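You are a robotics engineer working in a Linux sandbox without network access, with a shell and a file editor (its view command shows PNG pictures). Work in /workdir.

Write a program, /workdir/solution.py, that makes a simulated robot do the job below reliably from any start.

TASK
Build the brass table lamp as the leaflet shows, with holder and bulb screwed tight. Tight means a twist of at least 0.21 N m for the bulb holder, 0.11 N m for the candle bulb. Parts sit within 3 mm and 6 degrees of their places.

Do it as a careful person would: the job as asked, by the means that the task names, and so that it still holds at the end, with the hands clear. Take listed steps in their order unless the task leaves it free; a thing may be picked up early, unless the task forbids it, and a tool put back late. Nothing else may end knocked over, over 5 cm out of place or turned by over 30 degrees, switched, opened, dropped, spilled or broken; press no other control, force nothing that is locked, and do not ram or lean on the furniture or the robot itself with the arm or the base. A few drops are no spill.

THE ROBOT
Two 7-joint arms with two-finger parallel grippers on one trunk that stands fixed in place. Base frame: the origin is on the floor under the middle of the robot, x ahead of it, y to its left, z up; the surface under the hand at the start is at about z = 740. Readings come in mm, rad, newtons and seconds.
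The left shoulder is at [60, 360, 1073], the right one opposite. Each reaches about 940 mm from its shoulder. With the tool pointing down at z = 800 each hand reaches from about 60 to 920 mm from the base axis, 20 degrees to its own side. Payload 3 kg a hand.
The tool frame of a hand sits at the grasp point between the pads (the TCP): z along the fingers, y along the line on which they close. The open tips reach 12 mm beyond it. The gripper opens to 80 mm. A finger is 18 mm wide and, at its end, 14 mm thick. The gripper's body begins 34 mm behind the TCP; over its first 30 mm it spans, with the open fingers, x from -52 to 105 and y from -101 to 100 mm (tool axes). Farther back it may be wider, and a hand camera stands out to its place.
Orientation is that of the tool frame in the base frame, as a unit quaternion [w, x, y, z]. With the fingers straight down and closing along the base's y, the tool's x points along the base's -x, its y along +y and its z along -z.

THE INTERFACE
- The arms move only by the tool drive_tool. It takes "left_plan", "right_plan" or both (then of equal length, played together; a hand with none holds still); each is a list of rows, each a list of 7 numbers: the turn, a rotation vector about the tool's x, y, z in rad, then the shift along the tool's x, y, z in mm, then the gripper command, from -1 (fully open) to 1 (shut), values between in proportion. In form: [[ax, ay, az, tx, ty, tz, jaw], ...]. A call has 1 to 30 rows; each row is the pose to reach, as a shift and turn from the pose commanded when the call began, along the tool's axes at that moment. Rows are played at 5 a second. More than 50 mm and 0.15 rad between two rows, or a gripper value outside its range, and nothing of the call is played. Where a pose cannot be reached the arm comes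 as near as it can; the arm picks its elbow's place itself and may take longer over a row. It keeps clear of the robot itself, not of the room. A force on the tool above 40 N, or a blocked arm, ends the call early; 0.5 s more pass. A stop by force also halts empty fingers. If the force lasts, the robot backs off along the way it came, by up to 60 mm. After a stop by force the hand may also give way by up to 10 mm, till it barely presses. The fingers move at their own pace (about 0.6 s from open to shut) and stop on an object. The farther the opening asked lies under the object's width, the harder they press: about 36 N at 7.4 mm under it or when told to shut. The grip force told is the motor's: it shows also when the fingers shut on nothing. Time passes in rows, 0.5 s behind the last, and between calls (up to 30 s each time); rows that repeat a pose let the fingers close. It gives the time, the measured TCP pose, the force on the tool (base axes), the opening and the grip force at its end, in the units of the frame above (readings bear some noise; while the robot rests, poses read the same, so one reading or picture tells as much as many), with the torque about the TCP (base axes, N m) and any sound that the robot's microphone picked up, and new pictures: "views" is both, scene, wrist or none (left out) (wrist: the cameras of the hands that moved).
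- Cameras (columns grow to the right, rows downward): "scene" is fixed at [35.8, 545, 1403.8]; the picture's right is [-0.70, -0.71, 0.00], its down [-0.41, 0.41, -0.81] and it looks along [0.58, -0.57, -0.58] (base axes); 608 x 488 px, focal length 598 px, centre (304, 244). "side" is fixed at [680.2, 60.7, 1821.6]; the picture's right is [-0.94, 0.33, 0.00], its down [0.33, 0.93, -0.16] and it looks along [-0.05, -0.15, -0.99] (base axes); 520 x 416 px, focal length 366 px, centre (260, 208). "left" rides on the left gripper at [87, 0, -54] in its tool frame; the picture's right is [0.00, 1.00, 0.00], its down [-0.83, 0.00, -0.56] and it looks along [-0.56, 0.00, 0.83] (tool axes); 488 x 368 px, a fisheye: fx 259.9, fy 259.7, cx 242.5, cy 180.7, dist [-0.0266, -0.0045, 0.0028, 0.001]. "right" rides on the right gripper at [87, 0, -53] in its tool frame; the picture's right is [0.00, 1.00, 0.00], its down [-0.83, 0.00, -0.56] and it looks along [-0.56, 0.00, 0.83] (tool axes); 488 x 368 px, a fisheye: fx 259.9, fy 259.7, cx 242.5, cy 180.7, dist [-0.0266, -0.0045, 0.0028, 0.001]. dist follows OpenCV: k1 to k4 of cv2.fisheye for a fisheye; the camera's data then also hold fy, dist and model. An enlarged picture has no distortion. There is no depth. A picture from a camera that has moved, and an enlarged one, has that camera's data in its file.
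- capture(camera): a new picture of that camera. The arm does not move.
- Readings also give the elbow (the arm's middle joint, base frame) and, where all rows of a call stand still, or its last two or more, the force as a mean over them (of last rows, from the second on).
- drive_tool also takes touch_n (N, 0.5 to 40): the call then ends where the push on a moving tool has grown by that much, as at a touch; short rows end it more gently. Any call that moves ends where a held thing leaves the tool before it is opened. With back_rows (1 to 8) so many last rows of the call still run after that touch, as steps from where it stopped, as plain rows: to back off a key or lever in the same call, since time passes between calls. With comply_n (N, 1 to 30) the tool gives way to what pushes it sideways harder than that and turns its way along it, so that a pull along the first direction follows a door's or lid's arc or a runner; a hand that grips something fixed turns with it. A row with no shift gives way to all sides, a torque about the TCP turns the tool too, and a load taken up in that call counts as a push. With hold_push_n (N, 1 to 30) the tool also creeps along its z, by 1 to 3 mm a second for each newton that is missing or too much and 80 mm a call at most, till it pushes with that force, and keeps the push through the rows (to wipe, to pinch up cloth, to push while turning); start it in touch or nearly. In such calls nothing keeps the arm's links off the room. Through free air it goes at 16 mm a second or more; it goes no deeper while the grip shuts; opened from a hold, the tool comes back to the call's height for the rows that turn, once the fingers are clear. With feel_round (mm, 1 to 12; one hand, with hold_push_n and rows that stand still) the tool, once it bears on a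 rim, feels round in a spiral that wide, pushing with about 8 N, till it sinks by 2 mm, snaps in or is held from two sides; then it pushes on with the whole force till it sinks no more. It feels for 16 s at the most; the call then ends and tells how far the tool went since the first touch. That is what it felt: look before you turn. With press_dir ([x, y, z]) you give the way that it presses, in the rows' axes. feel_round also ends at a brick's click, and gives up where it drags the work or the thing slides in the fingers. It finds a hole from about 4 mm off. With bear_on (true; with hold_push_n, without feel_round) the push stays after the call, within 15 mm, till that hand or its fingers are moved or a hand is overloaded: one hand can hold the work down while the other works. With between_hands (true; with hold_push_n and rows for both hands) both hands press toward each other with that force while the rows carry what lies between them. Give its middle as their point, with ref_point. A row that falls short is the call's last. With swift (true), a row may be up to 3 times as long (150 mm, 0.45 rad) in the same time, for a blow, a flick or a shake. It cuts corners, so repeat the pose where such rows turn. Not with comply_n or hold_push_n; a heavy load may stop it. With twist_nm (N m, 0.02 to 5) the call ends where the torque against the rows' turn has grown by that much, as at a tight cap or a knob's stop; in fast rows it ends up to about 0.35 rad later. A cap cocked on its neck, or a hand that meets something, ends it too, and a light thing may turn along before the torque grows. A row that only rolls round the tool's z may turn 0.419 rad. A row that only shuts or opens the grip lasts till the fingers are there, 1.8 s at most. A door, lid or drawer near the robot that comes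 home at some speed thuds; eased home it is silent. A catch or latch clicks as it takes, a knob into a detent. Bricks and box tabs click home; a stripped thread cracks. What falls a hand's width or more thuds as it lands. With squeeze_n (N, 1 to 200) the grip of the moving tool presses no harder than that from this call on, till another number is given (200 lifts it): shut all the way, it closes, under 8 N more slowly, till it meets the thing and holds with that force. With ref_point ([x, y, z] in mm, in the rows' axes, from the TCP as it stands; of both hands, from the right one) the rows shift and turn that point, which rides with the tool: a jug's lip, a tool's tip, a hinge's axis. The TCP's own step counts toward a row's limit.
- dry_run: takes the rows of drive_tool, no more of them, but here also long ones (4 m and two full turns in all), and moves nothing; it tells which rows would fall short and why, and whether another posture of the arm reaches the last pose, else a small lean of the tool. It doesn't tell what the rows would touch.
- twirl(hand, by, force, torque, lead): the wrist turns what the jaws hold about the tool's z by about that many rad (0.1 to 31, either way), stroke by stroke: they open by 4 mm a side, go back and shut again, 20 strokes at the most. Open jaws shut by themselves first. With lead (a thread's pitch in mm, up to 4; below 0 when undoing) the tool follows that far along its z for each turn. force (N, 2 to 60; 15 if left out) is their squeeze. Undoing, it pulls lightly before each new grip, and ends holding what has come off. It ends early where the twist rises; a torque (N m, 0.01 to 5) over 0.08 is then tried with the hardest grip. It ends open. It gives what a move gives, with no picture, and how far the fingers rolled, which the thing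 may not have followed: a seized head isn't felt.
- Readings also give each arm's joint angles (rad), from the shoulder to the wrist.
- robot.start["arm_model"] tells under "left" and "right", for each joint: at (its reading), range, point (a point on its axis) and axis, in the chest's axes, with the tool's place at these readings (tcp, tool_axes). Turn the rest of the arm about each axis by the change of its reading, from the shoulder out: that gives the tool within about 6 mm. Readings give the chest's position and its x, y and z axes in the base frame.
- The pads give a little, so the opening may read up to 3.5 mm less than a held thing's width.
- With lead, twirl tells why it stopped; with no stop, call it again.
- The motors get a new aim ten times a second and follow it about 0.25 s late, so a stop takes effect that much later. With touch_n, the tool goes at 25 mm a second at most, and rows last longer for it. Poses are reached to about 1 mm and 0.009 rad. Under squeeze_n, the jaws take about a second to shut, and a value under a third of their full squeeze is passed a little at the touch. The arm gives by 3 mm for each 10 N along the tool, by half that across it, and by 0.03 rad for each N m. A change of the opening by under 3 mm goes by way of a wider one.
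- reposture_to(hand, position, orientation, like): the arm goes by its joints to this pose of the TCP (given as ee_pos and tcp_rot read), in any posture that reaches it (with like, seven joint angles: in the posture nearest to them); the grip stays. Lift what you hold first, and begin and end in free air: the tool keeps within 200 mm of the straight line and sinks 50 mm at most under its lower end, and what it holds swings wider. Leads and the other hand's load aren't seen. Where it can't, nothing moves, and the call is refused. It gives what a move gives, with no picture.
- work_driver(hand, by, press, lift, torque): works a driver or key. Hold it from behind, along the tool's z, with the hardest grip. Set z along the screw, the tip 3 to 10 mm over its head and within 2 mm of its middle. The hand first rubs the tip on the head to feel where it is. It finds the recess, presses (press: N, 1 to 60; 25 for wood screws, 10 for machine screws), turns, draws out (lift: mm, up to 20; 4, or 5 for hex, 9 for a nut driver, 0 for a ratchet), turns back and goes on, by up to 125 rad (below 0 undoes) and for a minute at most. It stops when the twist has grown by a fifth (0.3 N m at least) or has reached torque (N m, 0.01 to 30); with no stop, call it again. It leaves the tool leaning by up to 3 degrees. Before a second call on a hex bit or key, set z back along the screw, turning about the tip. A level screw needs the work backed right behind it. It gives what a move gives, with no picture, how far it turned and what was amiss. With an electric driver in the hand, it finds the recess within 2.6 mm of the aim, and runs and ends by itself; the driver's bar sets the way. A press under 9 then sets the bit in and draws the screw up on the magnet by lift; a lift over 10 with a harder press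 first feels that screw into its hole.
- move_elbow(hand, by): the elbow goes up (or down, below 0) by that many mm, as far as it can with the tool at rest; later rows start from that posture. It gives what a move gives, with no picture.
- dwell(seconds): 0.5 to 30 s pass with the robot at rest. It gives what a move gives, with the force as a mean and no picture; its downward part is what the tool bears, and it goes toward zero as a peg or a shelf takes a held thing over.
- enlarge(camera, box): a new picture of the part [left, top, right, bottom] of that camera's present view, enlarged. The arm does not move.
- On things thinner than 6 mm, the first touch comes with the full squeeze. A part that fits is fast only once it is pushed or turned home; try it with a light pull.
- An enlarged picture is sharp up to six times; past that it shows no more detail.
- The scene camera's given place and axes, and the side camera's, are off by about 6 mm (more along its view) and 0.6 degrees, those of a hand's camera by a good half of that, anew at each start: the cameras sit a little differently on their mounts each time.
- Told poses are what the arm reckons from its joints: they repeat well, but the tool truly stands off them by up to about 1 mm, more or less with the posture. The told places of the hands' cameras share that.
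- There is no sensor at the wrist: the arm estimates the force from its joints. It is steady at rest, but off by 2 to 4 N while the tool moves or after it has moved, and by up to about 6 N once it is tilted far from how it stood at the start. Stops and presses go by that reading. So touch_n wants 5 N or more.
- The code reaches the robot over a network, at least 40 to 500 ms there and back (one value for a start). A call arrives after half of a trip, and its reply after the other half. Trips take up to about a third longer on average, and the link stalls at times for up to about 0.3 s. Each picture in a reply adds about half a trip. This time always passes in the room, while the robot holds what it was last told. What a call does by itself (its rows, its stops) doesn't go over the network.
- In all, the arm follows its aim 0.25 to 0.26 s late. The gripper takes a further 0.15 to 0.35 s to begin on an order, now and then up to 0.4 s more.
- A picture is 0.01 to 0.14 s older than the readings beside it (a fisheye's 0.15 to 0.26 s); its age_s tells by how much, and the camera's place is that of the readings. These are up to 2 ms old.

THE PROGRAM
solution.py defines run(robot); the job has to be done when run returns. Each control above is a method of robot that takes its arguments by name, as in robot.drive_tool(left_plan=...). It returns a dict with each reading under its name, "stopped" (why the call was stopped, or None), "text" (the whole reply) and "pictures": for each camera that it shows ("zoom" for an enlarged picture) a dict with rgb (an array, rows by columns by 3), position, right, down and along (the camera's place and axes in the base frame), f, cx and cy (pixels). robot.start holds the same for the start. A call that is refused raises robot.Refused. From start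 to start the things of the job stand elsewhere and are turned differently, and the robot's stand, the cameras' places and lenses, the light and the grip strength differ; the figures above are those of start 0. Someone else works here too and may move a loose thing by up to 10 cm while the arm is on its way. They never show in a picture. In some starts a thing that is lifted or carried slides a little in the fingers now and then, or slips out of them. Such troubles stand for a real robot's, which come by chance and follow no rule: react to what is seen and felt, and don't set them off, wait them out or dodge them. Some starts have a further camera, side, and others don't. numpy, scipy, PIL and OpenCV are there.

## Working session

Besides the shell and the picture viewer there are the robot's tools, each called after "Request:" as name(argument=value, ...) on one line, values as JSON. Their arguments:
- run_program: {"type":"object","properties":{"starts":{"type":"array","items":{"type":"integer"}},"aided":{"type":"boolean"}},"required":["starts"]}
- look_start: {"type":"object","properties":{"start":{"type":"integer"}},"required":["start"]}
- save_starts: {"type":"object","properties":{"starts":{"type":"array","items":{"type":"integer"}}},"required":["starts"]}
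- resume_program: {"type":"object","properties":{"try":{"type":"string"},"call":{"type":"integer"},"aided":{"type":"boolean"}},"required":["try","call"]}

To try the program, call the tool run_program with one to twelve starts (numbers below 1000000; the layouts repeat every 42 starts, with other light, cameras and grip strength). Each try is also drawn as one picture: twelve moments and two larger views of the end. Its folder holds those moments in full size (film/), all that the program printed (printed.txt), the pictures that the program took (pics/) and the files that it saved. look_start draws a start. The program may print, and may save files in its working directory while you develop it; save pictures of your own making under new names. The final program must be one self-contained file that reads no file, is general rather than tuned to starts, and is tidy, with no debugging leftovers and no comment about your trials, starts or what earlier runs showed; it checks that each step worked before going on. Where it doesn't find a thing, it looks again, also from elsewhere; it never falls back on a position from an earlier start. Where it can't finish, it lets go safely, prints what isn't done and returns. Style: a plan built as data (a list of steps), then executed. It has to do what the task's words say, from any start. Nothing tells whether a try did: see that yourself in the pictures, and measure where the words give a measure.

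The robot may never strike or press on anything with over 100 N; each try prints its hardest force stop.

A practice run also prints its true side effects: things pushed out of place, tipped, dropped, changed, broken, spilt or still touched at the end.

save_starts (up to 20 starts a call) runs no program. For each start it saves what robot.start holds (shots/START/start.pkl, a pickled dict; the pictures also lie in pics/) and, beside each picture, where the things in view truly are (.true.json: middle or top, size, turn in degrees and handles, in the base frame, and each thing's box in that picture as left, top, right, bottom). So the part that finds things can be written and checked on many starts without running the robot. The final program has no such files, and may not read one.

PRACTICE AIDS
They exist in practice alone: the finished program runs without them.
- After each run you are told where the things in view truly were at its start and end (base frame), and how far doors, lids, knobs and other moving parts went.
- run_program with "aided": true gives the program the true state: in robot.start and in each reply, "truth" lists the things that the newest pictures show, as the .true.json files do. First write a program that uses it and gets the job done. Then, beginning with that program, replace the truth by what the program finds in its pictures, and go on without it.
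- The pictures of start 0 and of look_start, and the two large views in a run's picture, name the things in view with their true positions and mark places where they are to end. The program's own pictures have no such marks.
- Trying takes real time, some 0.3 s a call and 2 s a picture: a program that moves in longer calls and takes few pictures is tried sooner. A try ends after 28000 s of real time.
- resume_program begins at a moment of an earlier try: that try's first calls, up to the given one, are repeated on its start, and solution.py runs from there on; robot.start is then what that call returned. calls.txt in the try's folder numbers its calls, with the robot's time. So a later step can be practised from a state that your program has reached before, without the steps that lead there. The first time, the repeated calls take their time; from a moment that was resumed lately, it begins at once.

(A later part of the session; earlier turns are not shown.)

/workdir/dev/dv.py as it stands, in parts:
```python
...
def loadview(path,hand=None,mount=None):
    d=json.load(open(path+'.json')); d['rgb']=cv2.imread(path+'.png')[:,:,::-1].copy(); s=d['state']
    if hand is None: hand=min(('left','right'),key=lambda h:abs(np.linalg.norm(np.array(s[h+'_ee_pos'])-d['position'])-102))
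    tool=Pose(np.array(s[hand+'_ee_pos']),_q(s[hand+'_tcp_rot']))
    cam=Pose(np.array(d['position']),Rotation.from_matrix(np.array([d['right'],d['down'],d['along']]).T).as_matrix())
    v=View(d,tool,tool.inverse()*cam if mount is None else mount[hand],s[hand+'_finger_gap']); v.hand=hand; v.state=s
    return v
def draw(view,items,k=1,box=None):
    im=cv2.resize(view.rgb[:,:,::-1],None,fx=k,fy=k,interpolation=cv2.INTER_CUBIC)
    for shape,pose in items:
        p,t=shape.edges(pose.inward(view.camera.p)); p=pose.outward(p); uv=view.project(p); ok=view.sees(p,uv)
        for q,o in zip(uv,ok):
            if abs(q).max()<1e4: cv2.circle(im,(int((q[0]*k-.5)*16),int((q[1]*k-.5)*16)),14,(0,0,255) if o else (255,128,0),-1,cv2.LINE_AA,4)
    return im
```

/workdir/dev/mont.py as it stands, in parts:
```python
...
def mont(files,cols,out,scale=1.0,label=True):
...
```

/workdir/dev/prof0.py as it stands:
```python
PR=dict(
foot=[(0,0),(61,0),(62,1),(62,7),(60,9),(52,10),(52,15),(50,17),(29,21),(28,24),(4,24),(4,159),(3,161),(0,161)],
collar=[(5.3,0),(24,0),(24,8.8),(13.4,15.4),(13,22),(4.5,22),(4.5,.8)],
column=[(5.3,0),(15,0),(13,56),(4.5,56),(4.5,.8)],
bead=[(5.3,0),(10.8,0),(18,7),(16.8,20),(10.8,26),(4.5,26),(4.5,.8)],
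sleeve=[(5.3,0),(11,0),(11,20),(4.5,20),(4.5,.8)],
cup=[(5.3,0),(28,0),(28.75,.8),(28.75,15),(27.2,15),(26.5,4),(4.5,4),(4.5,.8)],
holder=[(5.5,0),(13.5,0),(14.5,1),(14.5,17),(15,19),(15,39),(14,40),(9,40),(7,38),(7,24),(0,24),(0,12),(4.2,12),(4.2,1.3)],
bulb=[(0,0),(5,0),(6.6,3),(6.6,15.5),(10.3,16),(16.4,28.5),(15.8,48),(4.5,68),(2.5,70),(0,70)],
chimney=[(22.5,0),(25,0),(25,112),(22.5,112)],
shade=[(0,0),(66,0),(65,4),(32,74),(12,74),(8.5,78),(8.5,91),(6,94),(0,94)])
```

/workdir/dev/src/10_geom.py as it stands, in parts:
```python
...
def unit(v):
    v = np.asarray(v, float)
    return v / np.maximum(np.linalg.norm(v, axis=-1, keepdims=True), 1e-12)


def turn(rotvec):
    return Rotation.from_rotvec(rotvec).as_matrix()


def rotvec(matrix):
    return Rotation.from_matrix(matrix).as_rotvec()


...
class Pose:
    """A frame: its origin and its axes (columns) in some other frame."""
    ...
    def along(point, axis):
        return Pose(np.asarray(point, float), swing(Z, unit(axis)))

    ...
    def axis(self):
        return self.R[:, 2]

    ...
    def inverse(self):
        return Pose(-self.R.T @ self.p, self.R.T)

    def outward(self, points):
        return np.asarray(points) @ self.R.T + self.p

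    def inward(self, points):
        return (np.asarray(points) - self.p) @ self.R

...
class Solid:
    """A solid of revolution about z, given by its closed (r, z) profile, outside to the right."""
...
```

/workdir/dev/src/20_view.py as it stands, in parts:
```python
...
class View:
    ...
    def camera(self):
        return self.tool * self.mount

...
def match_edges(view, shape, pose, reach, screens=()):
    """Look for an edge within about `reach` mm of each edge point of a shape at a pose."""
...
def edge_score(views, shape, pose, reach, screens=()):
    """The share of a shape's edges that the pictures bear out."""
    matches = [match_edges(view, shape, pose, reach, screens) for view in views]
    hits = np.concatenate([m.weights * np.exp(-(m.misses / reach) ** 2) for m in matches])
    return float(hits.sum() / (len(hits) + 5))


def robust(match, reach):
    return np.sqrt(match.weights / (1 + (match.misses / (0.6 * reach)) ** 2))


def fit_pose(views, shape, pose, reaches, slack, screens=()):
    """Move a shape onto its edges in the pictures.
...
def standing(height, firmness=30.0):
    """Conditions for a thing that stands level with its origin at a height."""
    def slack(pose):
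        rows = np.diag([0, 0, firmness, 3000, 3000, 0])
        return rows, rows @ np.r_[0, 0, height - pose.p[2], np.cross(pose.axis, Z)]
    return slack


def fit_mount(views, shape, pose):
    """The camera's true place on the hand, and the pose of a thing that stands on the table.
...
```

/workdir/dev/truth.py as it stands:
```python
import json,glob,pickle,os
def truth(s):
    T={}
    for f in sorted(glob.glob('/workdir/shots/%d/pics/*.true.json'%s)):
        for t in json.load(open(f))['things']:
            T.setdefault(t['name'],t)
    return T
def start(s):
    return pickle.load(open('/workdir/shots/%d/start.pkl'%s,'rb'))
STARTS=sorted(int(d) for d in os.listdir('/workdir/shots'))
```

```bash
cd /workdir/dev; python3 -c "
from truth import *
for k,v in truth(0).items(): print(k,{a:b for a,b in v.items() if a not in('name','box')})
"; cat x5.py; cat mont.py; ls ../runs/007_start1 ../runs/008_start1
```

```text
lamp foot {'centre': [567.0, -7.0, 821.0], 'size': [124.0, 124.0, 161.0], 'yaw': -104.0, 'tilt': 0, 'foot_top_z': [740.0, 901.0]}
lamp collar {'centre': [473.0, 160.0, 751.0], 'size': [48.0, 48.0, 22.0], 'yaw': 171.0, 'tilt': 0, 'foot_top_z': [740.0, 762.0]}
fluted column {'centre': [602.0, 216.0, 778.0], 'size': [30.0, 30.0, 56.0], 'yaw': -129.0, 'tilt': 0, 'foot_top_z': [750.0, 806.0]}
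china bead {'centre': [705.0, 37.0, 753.0], 'size': [36.0, 36.0, 26.0], 'yaw': -159.0, 'tilt': 0, 'foot_top_z': [740.0, 766.0]}
wooden sleeve {'centre': [458.0, -27.0, 750.0], 'size': [22.0, 22.0, 20.0], 'yaw': 20.0, 'tilt': 0, 'foot_top_z': [740.0, 760.0]}
brass cup {'centre': [504.0, -339.0, 753.0], 'size': [58.0, 57.0, 15.0], 'yaw': 123.0, 'tilt': 12, 'foot_top_z': [738.0, 769.0]}
glass chimney {'centre': [672.0, -172.0, 806.0], 'size': [50.0, 49.0, 112.0], 'yaw': -173.0, 'tilt': 0, 'foot_top_z': [750.0, 862.0]}
pleated shade {'centre': [720.0, -299.0, 797.0], 'size': [132.0, 132.0, 94.0], 'yaw': 104.0, 'tilt': 0, 'foot_top_z': [750.0, 844.0]}
bulb holder {'centre': [572.0, -221.0, 770.0], 'size': [30.0, 30.0, 40.0], 'yaw': -39.0, 'tilt': 0, 'foot_top_z': [750.0, 790.0]}
candle bulb {'centre': [477.0, -132.0, 775.0], 'size': [33.0, 33.0, 70.0], 'yaw': -179.0, 'tilt': 0, 'foot_top_z': [740.0, 810.0]}
parts board {'centre': [648.0, -255.0, 754.0], 'size': [216.0, 250.0, 28.0], 'yaw': -89.0, 'tilt': 0, 'foot_top_z': [740.0, 768.0]}
peg board {'centre': [636.0, 228.0, 751.0], 'size': [170.0, 160.0, 22.0], 'yaw': -91.0, 'tilt': 0, 'foot_top_z': [740.0, 762.0]}
def both(x,L,R):
    a=x.rows('left',*L); b=x.rows('right',*R); n=max(len(a),len(b))
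    f=lambda r:[[v*(i+1)/n for v in r[-1][:6]]+[r[-1][6]] for i in range(n)]
    return x.call('drive_tool',left_plan=f(a),right_plan=f(b),views='wrist')
def at(c,yaw,pitch):
    R=down(yaw,pitch); return np.array(c,float)-R@CAM_P,R
def run(robot):
    x=X(robot); T={t['name']:t for t in robot.start['truth']}
    k=0
    for cx,pitch,yl,yr in [(470,20,380,-130),(470,20,130,-380),(640,10,130,-380),(640,10,380,-130)]:
        r=both(x,at([cx,yl,1140],0,pitch),at([cx,yr,1140],0,pitch))
        for h in('left','right'):
            x.save('s%d_%s'%(k,h),r['pictures'][h])
            x.save('z%d_%s'%(k,h),robot.enlarge(camera=h,box=[112,0,372,260])['pictures']['zoom'])
        k+=1
    if not FULL: return
    F=np.array(T['lamp foot']['centre']); F[2]=770
    for h,sg in(('left',1),('right',-1)):
        o='right' if sg>0 else 'left'
        x.move(o,[400,-sg*420,1100],down(0))
        for i,(yaw,pitch,z) in enumerate([(40,0,960),(-40,0,1080),(-80,25,1000),(-80,-20,1000),(-120,0,960),(-190,0,1080)]):
            R=down(sg*yaw,pitch); x.move(h,F-R[:,2]*(z-770)/-R[2,2],down(sg*(yaw+40)) if 0 else R)
            x.zoom(h,F+[0,0,20],85,'c%d_%s'%(i,h))
        x.move(h,[F[0],F[1],1080],down(-sg*90)); x.move(h,[F[0],F[1],1080],down(0))
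        for n,t in T.items():
            c=np.array(t['centre'])
            if 'board' in n or n in('leaflet','lamp foot') or (c[1]>0)!=(sg>0): continue
            for i,dy in enumerate((-80,80)):
                x.move(h,[min(c[0]-30,740),c[1]+dy,980],down(0)); x.zoom(h,c,max(t['size'])*.6+18,'p_%s_%d'%(n.split()[1],i))
        x.move(h,[500,sg*300,1080],down(0))
    r=robot.dry_run(left_plan=[[0,0,0,-300,-300,200,-1],[0,0,0,-500,-300,300,-1],[0,0,-2.5,-200,-300,300,-1]]); print(r)
    r=robot.dry_run(left_plan=[[0,0,0,-100,-300,200,-1]]); print(r)
import sys,cv2,numpy as np
def mont(files,cols,out,scale=1.0,label=True):
    ims=[cv2.imread(f) if isinstance(f,str) else f for f in files]
    h=max(i.shape[0] for i in ims); w=max(i.shape[1] for i in ims)
    rows=(len(ims)+cols-1)//cols
    M=np.zeros((rows*h,cols*w,3),np.uint8)
    for k,i in enumerate(ims):
        i=i.copy()
        if label and isinstance(files[k],str): cv2.putText(i,files[k].split('/')[-1][:-4],(4,14),0,0.5,(0,255,255),1)
        M[k//cols*h:k//cols*h+i.shape[0],k%cols*w:k%cols*w+i.shape[1]]=i
    if scale!=1: M=cv2.resize(M,None,fx=scale,fy=scale,interpolation=cv2.INTER_AREA if scale<1 else cv2.INTER_CUBIC)
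    cv2.imwrite(out,M)
if __name__=='__main__':
    mont(sys.argv[3:],int(sys.argv[1]),'/workdir/dev/m.png',float(sys.argv[2]))
../runs/007_start1:
bead_own.json
bead_own.png
bead_side.json
bead_side.png
bead_under.json
bead_under.png
bulb_own.json
bulb_own.png
bulb_side.json
bulb_side.png
bulb_under.json
bulb_under.png
calls.txt
chimney_own.json
chimney_own.png
chimney_side.json
chimney_side.png
chimney_under.json
chimney_under.png
collar_own.json
collar_own.png
collar_side.json
collar_side.png
collar_under.json
collar_under.png
column_own.json
column_own.png
column_side.json
column_side.png
column_under.json
column_under.png
cup_own.json
cup_own.png
cup_side.json
cup_side.png
cup_under.json
cup_under.png
film
film.png
holder_own.json
holder_own.png
holder_side.json
holder_side.png
holder_under.json
holder_under.png
pad.json
pad.png
pics
printed.txt
shade_own.json
shade_own.png
shade_side.json
shade_side.png
shade_under.json
shade_under.png
sleeve_own.json
sleeve_own.png
sleeve_side.json
sleeve_side.png
sleeve_under.json
sleeve_under.png
solution.py

../runs/008_start1:
bead_on.json
bead_on.png
bead_over.json
bead_over.png
calls.txt
collar_on.json
collar_on.png
collar_over.json
collar_over.png
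column_on.json
column_on.png
column_over.json
column_over.png
cup_on.json
cup_on.png
cup_over.json
cup_over.png
film
film.png
foot_a.json
foot_a.png
foot_b.json
foot_b.png
holder_on.json
holder_on.png
holder_over.json
holder_over.png
pics
printed.txt
sleeve_on.json
sleeve_on.png
sleeve_over.json
sleeve_over.png
solution.py
```

View /workdir/start0/pics/000_scene.png

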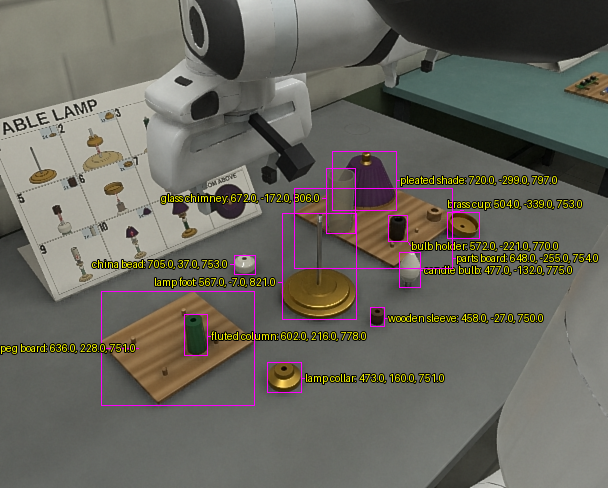

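View /workdir/dev/m.png

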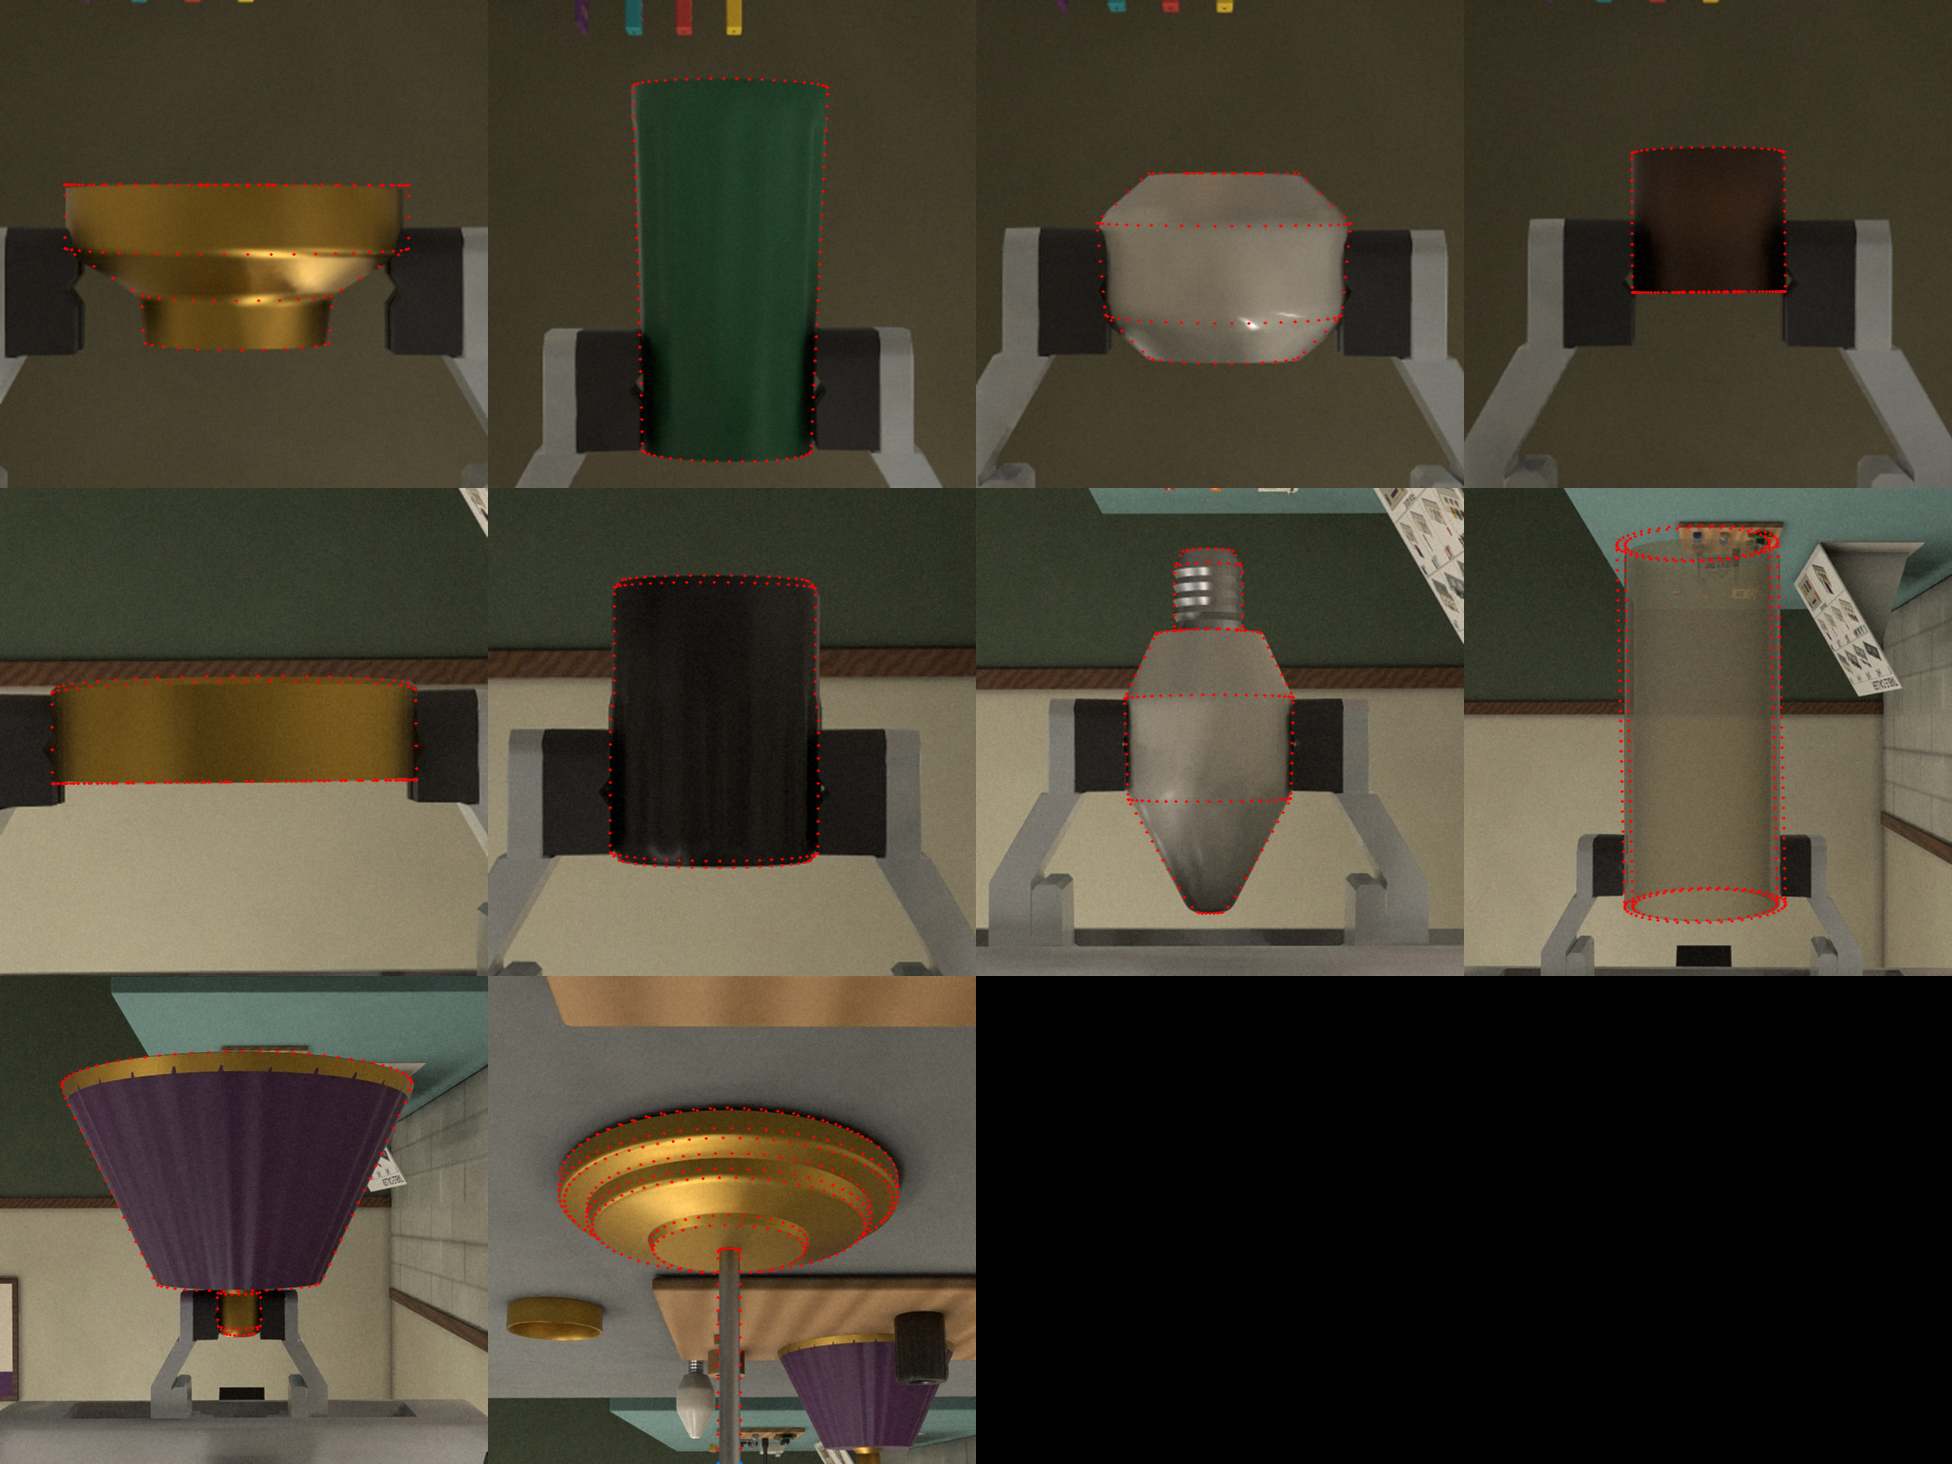

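```bash
cd /workdir/dev; python3 mont.py 4 1 ../runs/013_start2/c?_left.png ../runs/008_start1/foot_a.png ../runs/008_start1/foot_b.png
```

```text
(no output)
```

View /workdir/dev/m.png

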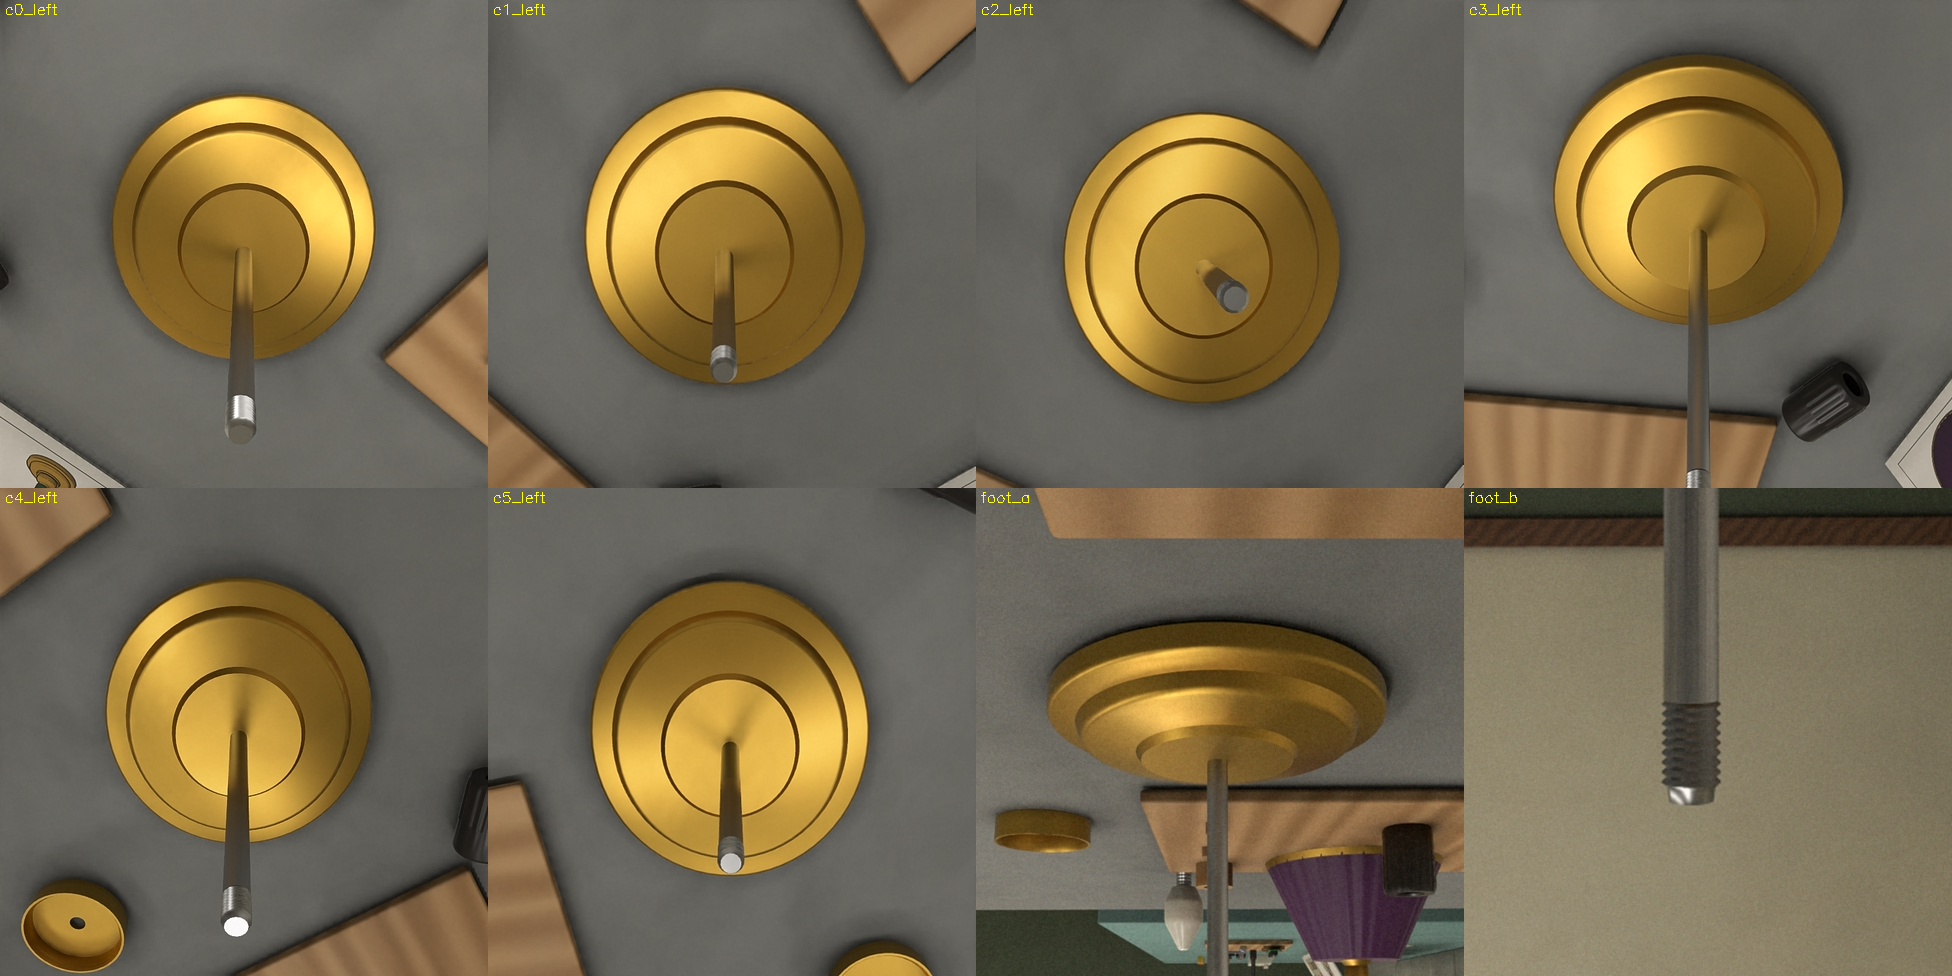

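```bash
cd /workdir/dev; cat > fitprof.py <<'EOF'
from dv import *
def bary(S,pts):
    rz=np.c_[np.hypot(pts[:,0],pts[:,1]),pts[:,2]]
    off=rz[:,None]-S.profile; t=np.clip((off*S.run).sum(-1)/(S.run**2).sum(-1),0,1)
    d=np.linalg.norm(off-t[...,None]*S.run,axis=-1); k=d.argmin(1); t=t[np.arange(len(k)),k]
    W=np.zeros((len(k),len(S.profile))); W[np.arange(len(k)),k]+=1-t; W[np.arange(len(k)),(k+1)%len(S.profile)]+=t
    return W
def step_profile(S,groups,reach,fixed,damp=1.0):
    """groups: list of (views,pose); joint with the poses (free)"""
    n=len(S.profile); A=[];b=[]; G=len(groups)
    for g,(views,pose) in enumerate(groups):
        for v in views:
            m=match_edges(v,S,pose,reach)
            if not len(m.points): continue
            loc=pose.inward(m.points); pl=m.pulls@pose.R; W=bary(S,loc); rad=unit(loc*[1,1,0]); w=robust(m,reach)
            J=np.zeros((len(w),2*n+6*G)); J[:,:n]=W*(pl*rad).sum(1)[:,None]; J[:,n:2*n]=W*pl[:,2:]
            J[:,2*n+6*g:2*n+6*g+6]=np.c_[m.pulls,np.cross(m.points-pose.outward(S.middle),m.pulls)]
            A.append(J*w[:,None]); b.append(m.misses*w)
    A=np.vstack(A); b=np.concatenate(b)
    d=np.r_[np.where(fixed.T.ravel(),1e4,damp),np.tile([.05]*3+[.05*S.radius]*3,G)]
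    x=np.linalg.lstsq(np.vstack([A,np.diag(d)]),np.r_[b,0*d],rcond=None)[0]
    return Solid(S.profile+x[:2*n].reshape(2,n).T,S.clear),np.sqrt((b**2).mean())
EOF
cat > t2.py <<'EOF'
from fitprof import *
P=np.array([(0,0),(62,0),(62,7.5),(52,11),(50,16),(30,20),(28,24),(4,24),(4,159),(3,161),(0,161)],float)
fixed=np.zeros(P.shape,bool); fixed[[0,1,7,10]]=True; fixed[2,0]=True; fixed[6,1]=True; fixed[8,0]=True; fixed[9,1]=True
S=Solid(P)
sets=[]
for s in (2,13,18,20):
    for h in('left','right'):
        vs=[loadview('../runs/013_start%d/c%d_%s'%(s,i,h),h) for i in range(6)]
        c=truth(s)['lamp foot']['centre']; sets.append([vs,Pose.along([c[0],c[1],740],Z),vs[0].mount,s,h,c])
va=loadview('../runs/008_start1/foot_a'); pa=Pose.along([506,3,740],Z)
for it,reach in enumerate((1,.7,.5,.4,.3,.3)):
    for e in sets:
        for v in e[0]: v.mount=e[2]
        m,e[1]=fit_mount(e[0],S,e[1])
    pa=fit_pose([va],S,pa,[3,2,1,.7,.5,.4,.3],standing(740,.1))
    for k in range(2): S,rms=step_profile(S,[(e[0],e[1]) for e in sets]+[([va]*8,pa)],reach,fixed)
    print(rms,S.profile.round(2).tolist())
for vs,p,told,s,h,c in sets:
    m=vs[0].mount; print(s,h,p.p-[c[0],c[1],740],m.p,np.degrees(rotvec(m.R@told.R.T)),told.p,[round(edge_score([v],S,p,.3),2) for v in vs])
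mont([draw(v,[(S,sets[0][1])]) for v in sets[0][0]]+[draw(va,[(S,pa)])],4,'m.png')
EOF
time python3 t2.py
```

```text
0.2958053369162256 [[0.0, 0.0], [62.0, 0.0], [62.0, 7.85], [52.16, 10.7], [49.89, 16.17], [29.9, 19.48], [28.2, 24.0], [4.0, 24.0], [4.0, 158.57], [3.1, 161.0], [-0.0, 161.0]]
0.22918976962304938 [[0.0, 0.0], [62.0, 0.0], [62.0, 7.9], [52.24, 10.62], [49.85, 16.12], [29.94, 19.4], [28.24, 24.0], [4.0, 24.0], [4.0, 158.13], [3.11, 161.0], [-0.0, 161.0]]
0.18432240815114723 [[0.0, 0.0], [62.0, 0.0], [62.0, 7.9], [52.28, 10.58], [49.84, 16.08], [29.98, 19.39], [28.25, 24.0], [4.0, 24.0], [4.0, 157.96], [3.12, 161.0], [-0.0, 161.0]]
0.15728270098599223 [[0.0, -0.0], [62.0, 0.0], [62.0, 7.92], [52.31, 10.57], [49.83, 16.06], [30.01, 19.4], [28.27, 24.0], [4.0, 24.0], [4.0, 157.9], [3.12, 161.0], [-0.0, 161.0]]
0.12631919182320134 [[0.0, 0.0], [62.0, 0.0], [62.0, 7.92], [52.32, 10.55], [49.83, 16.04], [30.03, 19.41], [28.28, 24.0], [4.0, 24.0], [4.0, 157.87], [3.13, 161.0], [-0.0, 161.0]]
0.12617393606326952 [[0.0, 0.0], [62.0, 0.0], [62.0, 7.92], [52.33, 10.55], [49.84, 16.03], [30.04, 19.4], [28.28, 24.0], [4.0, 24.0], [4.0, 157.88], [3.13, 161.0], [-0.0, 161.0]]
2 left [-0.97 -0.11  0.54] [ 87.81   1.04 -56.8 ] [-0.33 -0.18  0.01] [ 86.91   0.4  -53.24] [0.44, 0.51, 0.54, 0.21, 0.47, 0.54]
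2 right [-0.08  0.31  0.22] [ 92.11   1.86 -59.77] [-0.04 -0.34 -0.07] [ 87.36   0.18 -52.24] [0.46, 0.47, 0.16, 0.2, 0.53, 0.51]
13 left [-0.36 -0.23  0.48] [ 89.84  -2.67 -58.44] [ 0.02 -0.16 -0.04] [ 86.6   -0.8  -53.32] [0.48, 0.51, 0.52, 0.1, 0.37, 0.47]
13 right [-0.39  1.37  0.09] [ 89.12   1.95 -58.1 ] [ 0.04 -0.15 -0.08] [ 86.61  -0.91 -52.43] [0.22, 0.48, 0.21, 0.35, 0.23, 0.45]
18 left [-0.18 -0.29  0.31] [ 84.33  -1.71 -57.68] [-0.39 -0.31  0.04] [ 87.5   -0.1  -53.08] [0.42, 0.49, 0.55, 0.41, 0.27, 0.43]
18 right [-0.44  0.31  0.98] [ 84.86  -3.67 -51.62] [-0.32  0.25 -0.02] [ 86.21  -1.14 -52.05] [0.35, 0.52, 0.5, 0.38, 0.45, 0.41]
20 left [-0.22 -0.67  0.64] [ 88.47   3.96 -55.52] [-0.18 -0.49 -0.08] [ 87.35  -0.18 -53.65] [0.48, 0.36, 0.32, 0.31, 0.49, 0.49]
20 right [-0.18  0.97  0.38] [ 93.11   0.8  -61.54] [ 0.15  0.1  -0.14] [ 86.12  -0.7  -52.36] [0.21, 0.17, 0.2, 0.3, 0.43, 0.36]
real	0m14.352s
user	0m25.658s
sys	0m0.365s
```

View /workdir/dev/m.png

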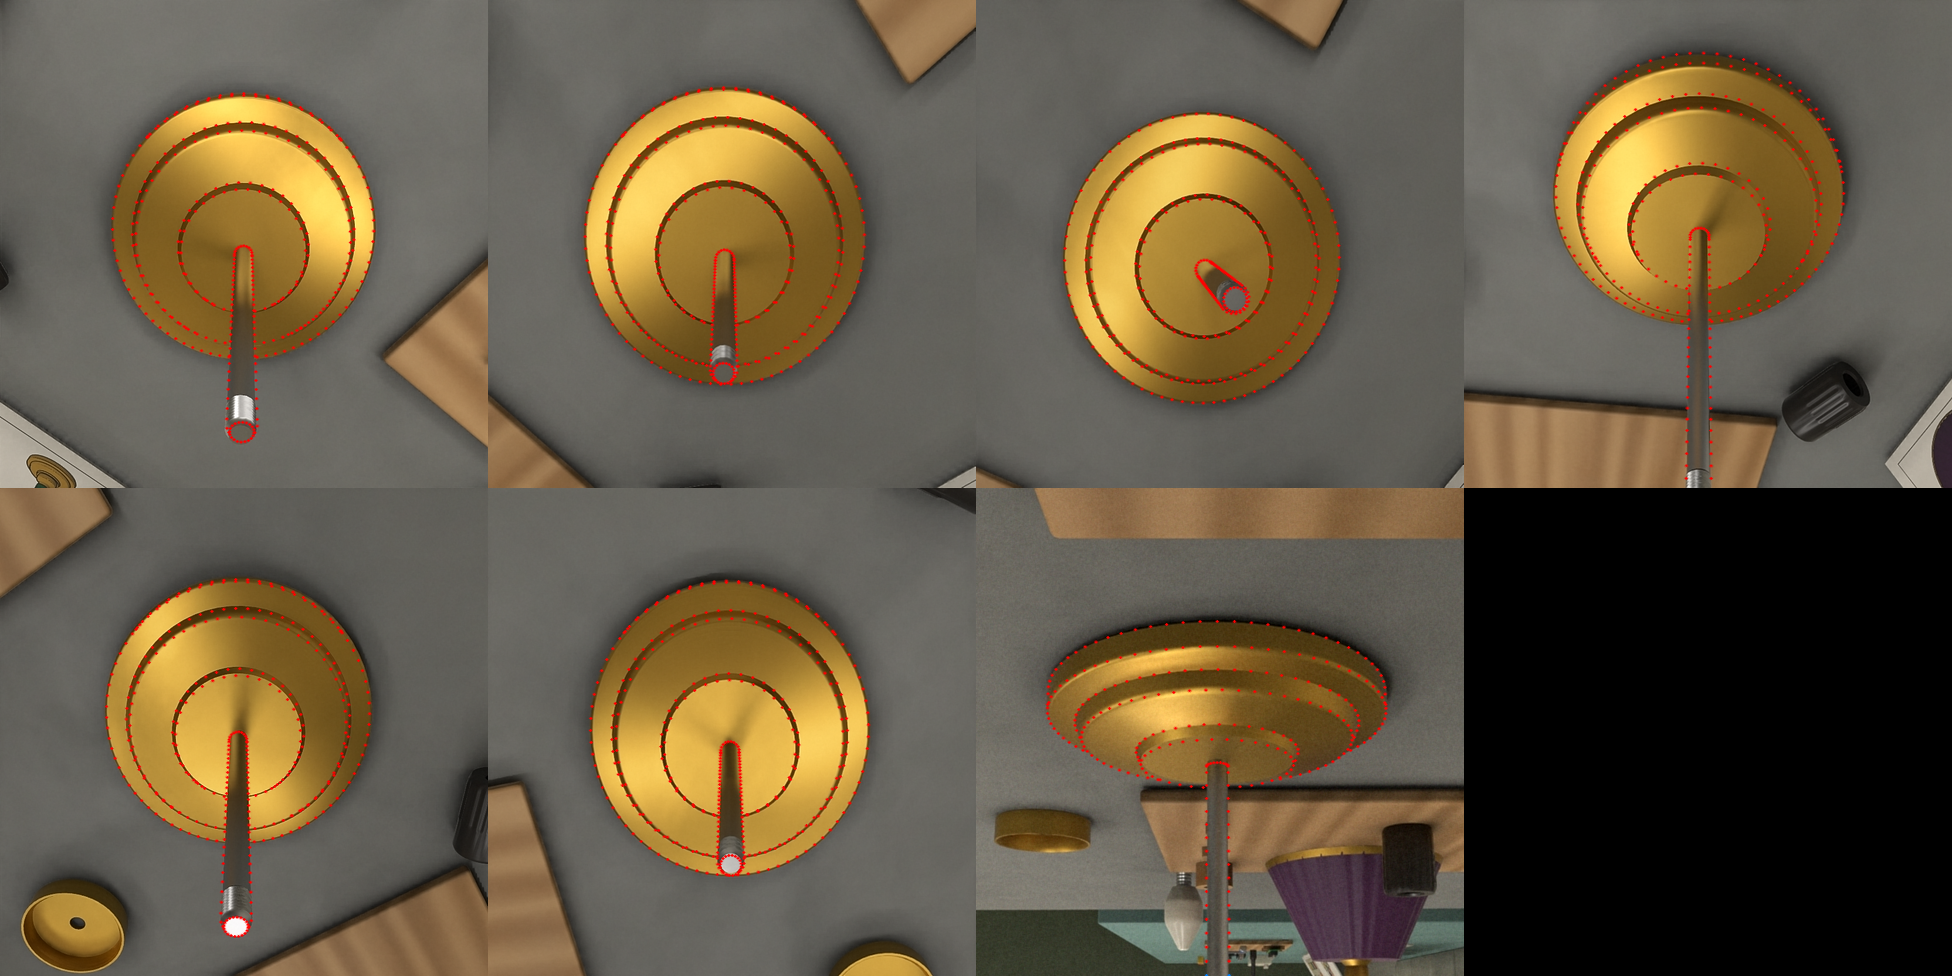

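```bash
cd /workdir/dev; cat > t3.py <<'EOF'
from fitprof import *
from scipy.optimize import least_squares
P=np.array([(0,0),(62,0),(62,7.92),(52.3,10.56),(49.85,16.05),(30,19.4),(28.25,24),(4,24),(4,158),(3.1,161),(0,161)],float)
fixed=np.zeros(P.shape,bool); fixed[[0,1,10]]=True; fixed[2,0]=True; fixed[6,1]=True;  fixed[9,1]=True; fixed[7,1]=True
S=Solid(P)
G=[]
for s in (2,13,18,20):
    for h in('left','right'):
        vs=[loadview('../runs/013_start%d/c%d_%s'%(s,i,h),h) for i in range(6)]
        c=truth(s)['lamp foot']['centre']; told=vs[0].mount
        m,p=fit_mount(vs,S,Pose.along([c[0],c[1],740],Z))
        for v in vs: v.told=told; v.s=s; G.append([[v],fit_pose([v],S,p,[1.5,1,.7,.5,.4,.3,.3,.3],free)])
va=loadview('../runs/008_start1/foot_a'); pa=fit_pose([va],S,Pose.along([506,3,740],Z),[3,2,1,.7,.5,.4,.3],standing(740,.1)); pa=fit_pose([va],S,pa,[1,.7,.5,.4,.3],free)
for it in range(5):
    S,rms=step_profile(S,G+[([va]*8,pa)],.3,fixed,.3)
    for g in G: g[1]=fit_pose(g[0],S,g[1],[.3,.3],free)
    pa=fit_pose([va],S,pa,[.3,.3],free)
    print(rms,S.profile.round(2).tolist())
for k in range(8):
    gs=G[6*k:6*k+6]; told=gs[0][0][0].told
    loc=[g[0][0].camera.inverse()*g[1] for g in gs]
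    def res(x,sc=True):
        m=Pose(told.p+x[:3],turn(x[3:6])@told.R); out=[]
        for g,l in zip(gs,loc):
            w=g[0][0].tool*m*Pose(l.p*(1+x[9]*sc),l.R)
            out+=[*(w.outward(Z*15)-x[6:9]),*(w.axis[:2]*300)]
        return np.r_[out,x[:3]*.05,x[9]*.01]
    x0=np.r_[np.zeros(6),gs[0][1].p,0]
    for sc in (True,False):
        r=least_squares(res,x0,args=(sc,)); x=r.x
        print(gs[0][0][0].s,gs[0][0][0].hand,'dp',x[:3],'dr',np.degrees(x[3:6]),'z',round(x[8]-15,2),'scale',round(x[9]*100,2),'rms',r.fun[:30].reshape(6,5).std(0),'score',np.mean([edge_score(g[0],S,g[1],.3) for g in gs]).round(2))
EOF
time python3 t3.py
```

```text
0.11399019974616495 [[0.0, -0.0], [62.0, 0.0], [62.0, 8.14], [52.42, 10.75], [49.9, 16.13], [30.1, 19.58], [28.32, 24.0], [3.86, 24.0], [3.88, 158.8], [3.08, 161.0], [0.0, 161.0]]
0.10524435860318294 [[0.0, 0.0], [62.0, 0.0], [62.0, 8.29], [52.49, 10.88], [49.94, 16.19], [30.18, 19.73], [28.36, 24.0], [3.81, 24.0], [3.86, 159.06], [3.08, 161.0], [0.0, 161.0]]
0.10217029888964026 [[0.0, 0.0], [62.0, 0.0], [62.0, 8.44], [52.55, 11.01], [49.97, 16.25], [30.22, 19.86], [28.4, 24.0], [3.79, 24.0], [3.85, 159.16], [3.09, 161.0], [0.0, 161.0]]
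0.1001212268091667 [[0.0, 0.0], [62.0, 0.0], [62.0, 8.6], [52.6, 11.13], [50.0, 16.33], [30.26, 19.98], [28.43, 24.0], [3.78, 24.0], [3.85, 159.2], [3.09, 161.0], [0.0, 161.0]]
0.09855004768206473 [[0.0, 0.0], [62.0, 0.0], [62.0, 8.75], [52.63, 11.25], [50.02, 16.42], [30.29, 20.1], [28.45, 24.0], [3.77, 24.0], [3.86, 159.22], [3.1, 161.0], [-0.0, 161.0]]
2 left dp [-1.49  1.03  0.24] dr [-0.31 -0.04  0.19] z 742.66 scale -2.19 rms [0.39 0.3  0.33 0.99 1.05] score 0.65
2 left dp [ 0.47  1.05 -6.15] dr [-0.31 -0.04  0.19] z 741.59 scale 0.0 rms [0.37 0.26 1.18 0.99 1.05] score 0.65
2 right dp [ 3.16  2.23 -5.3 ] dr [-0.07 -0.38  0.38] z 744.09 scale -2.46 rms [0.24 0.32 0.35 0.32 0.95] score 0.64
2 right dp [  5.5    2.31 -12.71] dr [-0.07 -0.38  0.37] z 742.97 scale 0.0 rms [0.19 0.35 1.3  0.32 0.95] score 0.64
13 left dp [ 2.43 -2.92 -3.81] dr [-0.08 -0.14 -0.33] z 742.36 scale -1.49 rms [0.57 0.29 0.51 0.68 1.11] score 0.66
13 left dp [ 3.77 -2.98 -8.38] dr [-0.08 -0.14 -0.33] z 741.88 scale 0.0 rms [0.57 0.28 0.9  0.68 1.12] score 0.66
13 right dp [ 1.75  3.4  -3.97] dr [ 0.1  -0.16  0.12] z 741.03 scale -1.25 rms [0.43 0.65 0.27 0.66 1.09] score 0.61
13 right dp [ 2.86  3.44 -7.76] dr [ 0.1  -0.16  0.12] z 740.59 scale 0.0 rms [0.43 0.66 0.66 0.66 1.09] score 0.61
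18 left dp [-4.06 -1.24 -1.15] dr [-0.22 -0.33 -0.32] z 740.58 scale -1.64 rms [0.38 0.28 0.35 0.82 0.73] score 0.66
18 left dp [-2.63 -1.29 -6.06] dr [-0.22 -0.33 -0.31] z 739.88 scale 0.0 rms [0.4  0.28 0.89 0.82 0.73] score 0.66
18 right dp [-2.23 -2.78  5.31] dr [-0.36  0.18 -0.11] z 741.14 scale -1.77 rms [0.39 0.3  0.37 0.76 1.03] score 0.62
18 right dp [-0.73 -2.85 -0.02] dr [-0.36  0.18 -0.11] z 740.6 scale 0.0 rms [0.4  0.32 0.97 0.76 1.03] score 0.62
20 left dp [-0.62  3.61  0.59] dr [-0.19 -0.32 -0.43] z 740.95 scale -1.54 rms [0.3  0.27 0.34 0.65 1.  ] score 0.65
20 left dp [ 0.73  3.66 -4.07] dr [-0.19 -0.32 -0.43] z 740.42 scale 0.0 rms [0.3  0.28 0.84 0.65 1.  ] score 0.65
20 right dp [ 5.99  1.5  -5.49] dr [ 0.13  0.07 -0.04] z 741.34 scale -1.98 rms [0.46 0.66 0.51 0.64 1.02] score 0.64
20 right dp [  7.88   1.52 -11.57] dr [ 0.13  0.07 -0.04] z 740.58 scale 0.0 rms [0.46 0.68 1.1  0.64 1.02] score 0.64
real	0m7.810s
user	0m10.933s
sys	0m0.431s
```

```bash
cd /workdir/dev; cat > t4.py <<'EOF'
from fitprof import *
from prof0 import PR
PR['foot']=[(0,0),(62,0),(62,8.4),(52.55,11),(50,16.25),(30.2,19.9),(28.4,24),(3.85,24),(3.85,159.2),(3.1,161),(0,161)]
S={n:Solid(p,n=='chimney') for n,p in PR.items()}
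for s in (2,13,18,20):
    T={k.split()[-1]:v for k,v in truth(s).items()}
    for n in ('collar','cup','shade','bead','column','holder','bulb','sleeve'):
        t=T[n]
        if t['tilt']>1: continue
        vs=[loadview('../runs/013_start%d/p_%s_%d'%(s,n,i)) for i in range(2)]
        p0=Pose.along([*t['centre'][:2],t['foot_top_z'][0]],Z)
        ps=[fit_pose([v],S[n],p0,[4,3,3,2,2,1.5,1,.7,.5,.4,.3,.3,.3,.3],standing(740,0)) for v in vs]
        loc=[p.outward(S[n].middle)-v.camera.p for p,v in zip(ps,vs)]
        b=vs[1].camera.p-vs[0].camera.p
        print(s,n,'lateral scale %.3f'%((loc[0]-loc[1])[1]/b[1]),'dz',[round(p.p[2]-p0.p[2],1) for p in ps],[round(edge_score([v],S[n],p,.3),2) for v,p in zip(vs,ps)],round(np.linalg.norm(loc[0])))
d=json.load(open('../runs/013_start2/c0_left.json')); print({k:v for k,v in d.items() if k!='state'})
d=json.load(open('../runs/013_start2/z0_left.json')); print({k:v for k,v in d.items() if k!='state'})
d=json.load(open('../runs/013_start2/s0_left.json')); print({k:v for k,v in d.items() if k!='state'})
EOF
time python3 t4.py
```

```text
2 collar lateral scale 1.016 dz [np.float64(-3.0), np.float64(-0.6)] [0.59, 0.6] 316
2 cup lateral scale 0.984 dz [np.float64(-4.2), np.float64(-3.7)] [0.61, 0.6] 324
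2 bead lateral scale 0.987 dz [np.float64(2.0), np.float64(2.1)] [0.48, 0.44] 311
2 bulb lateral scale 0.993 dz [np.float64(-5.6), np.float64(-5.6)] [0.37, 0.4] 295
2 sleeve lateral scale 1.000 dz [np.float64(-6.9), np.float64(-6.3)] [0.77, 0.82] 324
13 collar lateral scale 1.003 dz [np.float64(-4.6), np.float64(-10.1)] [0.58, 0.45] 321
13 shade lateral scale 1.003 dz [np.float64(-9.9), np.float64(-4.9)] [0.3, 0.38] 284
13 bead lateral scale 0.988 dz [np.float64(-0.4), np.float64(-0.3)] [0.48, 0.49] 306
13 column lateral scale 1.001 dz [np.float64(-2.4), np.float64(-2.8)] [0.7, 0.79] 304
13 holder lateral scale 0.979 dz [np.float64(-2.0), np.float64(-0.5)] [0.34, 0.37] 308
13 bulb lateral scale 0.978 dz [np.float64(-1.3), np.float64(-1.8)] [0.38, 0.38] 293
13 sleeve lateral scale 1.102 dz [np.float64(-3.5), np.float64(-52.9)] [0.76, 0.1] 321
18 collar lateral scale 1.012 dz [np.float64(-0.8), np.float64(2.8)] [0.44, 0.54] 316
18 cup lateral scale 0.972 dz [np.float64(-0.3), np.float64(-0.3)] [0.61, 0.59] 316
18 bead lateral scale 0.989 dz [np.float64(-1.0), np.float64(-0.4)] [0.47, 0.47] 311
18 column lateral scale 1.031 dz [np.float64(-2.5), np.float64(-5.6)] [0.63, 0.31] 301
18 holder lateral scale 0.980 dz [np.float64(6.5), np.float64(7.0)] [0.35, 0.35] 291
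18 bulb lateral scale 0.993 dz [np.float64(7.2), np.float64(5.5)] [0.39, 0.4] 286
18 sleeve lateral scale 1.074 dz [np.float64(-32.1), np.float64(-2.1)] [0.12, 0.74] 352
20 collar lateral scale 1.009 dz [np.float64(-8.3), np.float64(-8.9)] [0.55, 0.56] 325
20 cup lateral scale 0.987 dz [np.float64(-3.3), np.float64(-4.6)] [0.57, 0.56] 322
20 holder lateral scale 0.982 dz [np.float64(-5.6), np.float64(-6.0)] [0.34, 0.37] 305
20 bulb lateral scale 0.993 dz [np.float64(-4.9), np.float64(-5.4)] [0.39, 0.38] 298
20 sleeve lateral scale 0.995 dz [np.float64(-7.6), np.float64(-8.9)] [0.71, 0.68] 325
{'position': [614.5, -36.0, 1014.3], 'right': [-0.6452, 0.7641, -0.001], 'down': [0.6326, 0.535, 0.5601], 'along': [0.4284, 0.3607, -0.8284], 'f': 565.2, 'cx': 248.3, 'cy': 413.4, 'age_s': 0.172}
{'position': [469.8, 380.5, 1139.2], 'right': [-0.0009, 1.0, -0.003], 'down': [0.9693, 0.0016, 0.2458], 'along': [0.2458, -0.0026, -0.9693], 'f': 348.5, 'cx': 245.0, 'cy': 352.6, 'age_s': 0.189}
{'position': [469.8, 380.8, 1139.1], 'right': [-0.0017, 1.0, -0.004], 'down': [0.9694, 0.0027, 0.2455], 'along': [0.2455, -0.0034, -0.9694], 'f': 259.9, 'cx': 242.5, 'cy': 180.7, 'fy': 259.7, 'dist': [-0.0266, -0.0045, 0.0028, 0.001], 'model': 'fisheye', 'age_s': 0.198}
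real	0m2.125s
user	0m2.262s
sys	0m0.056s
```

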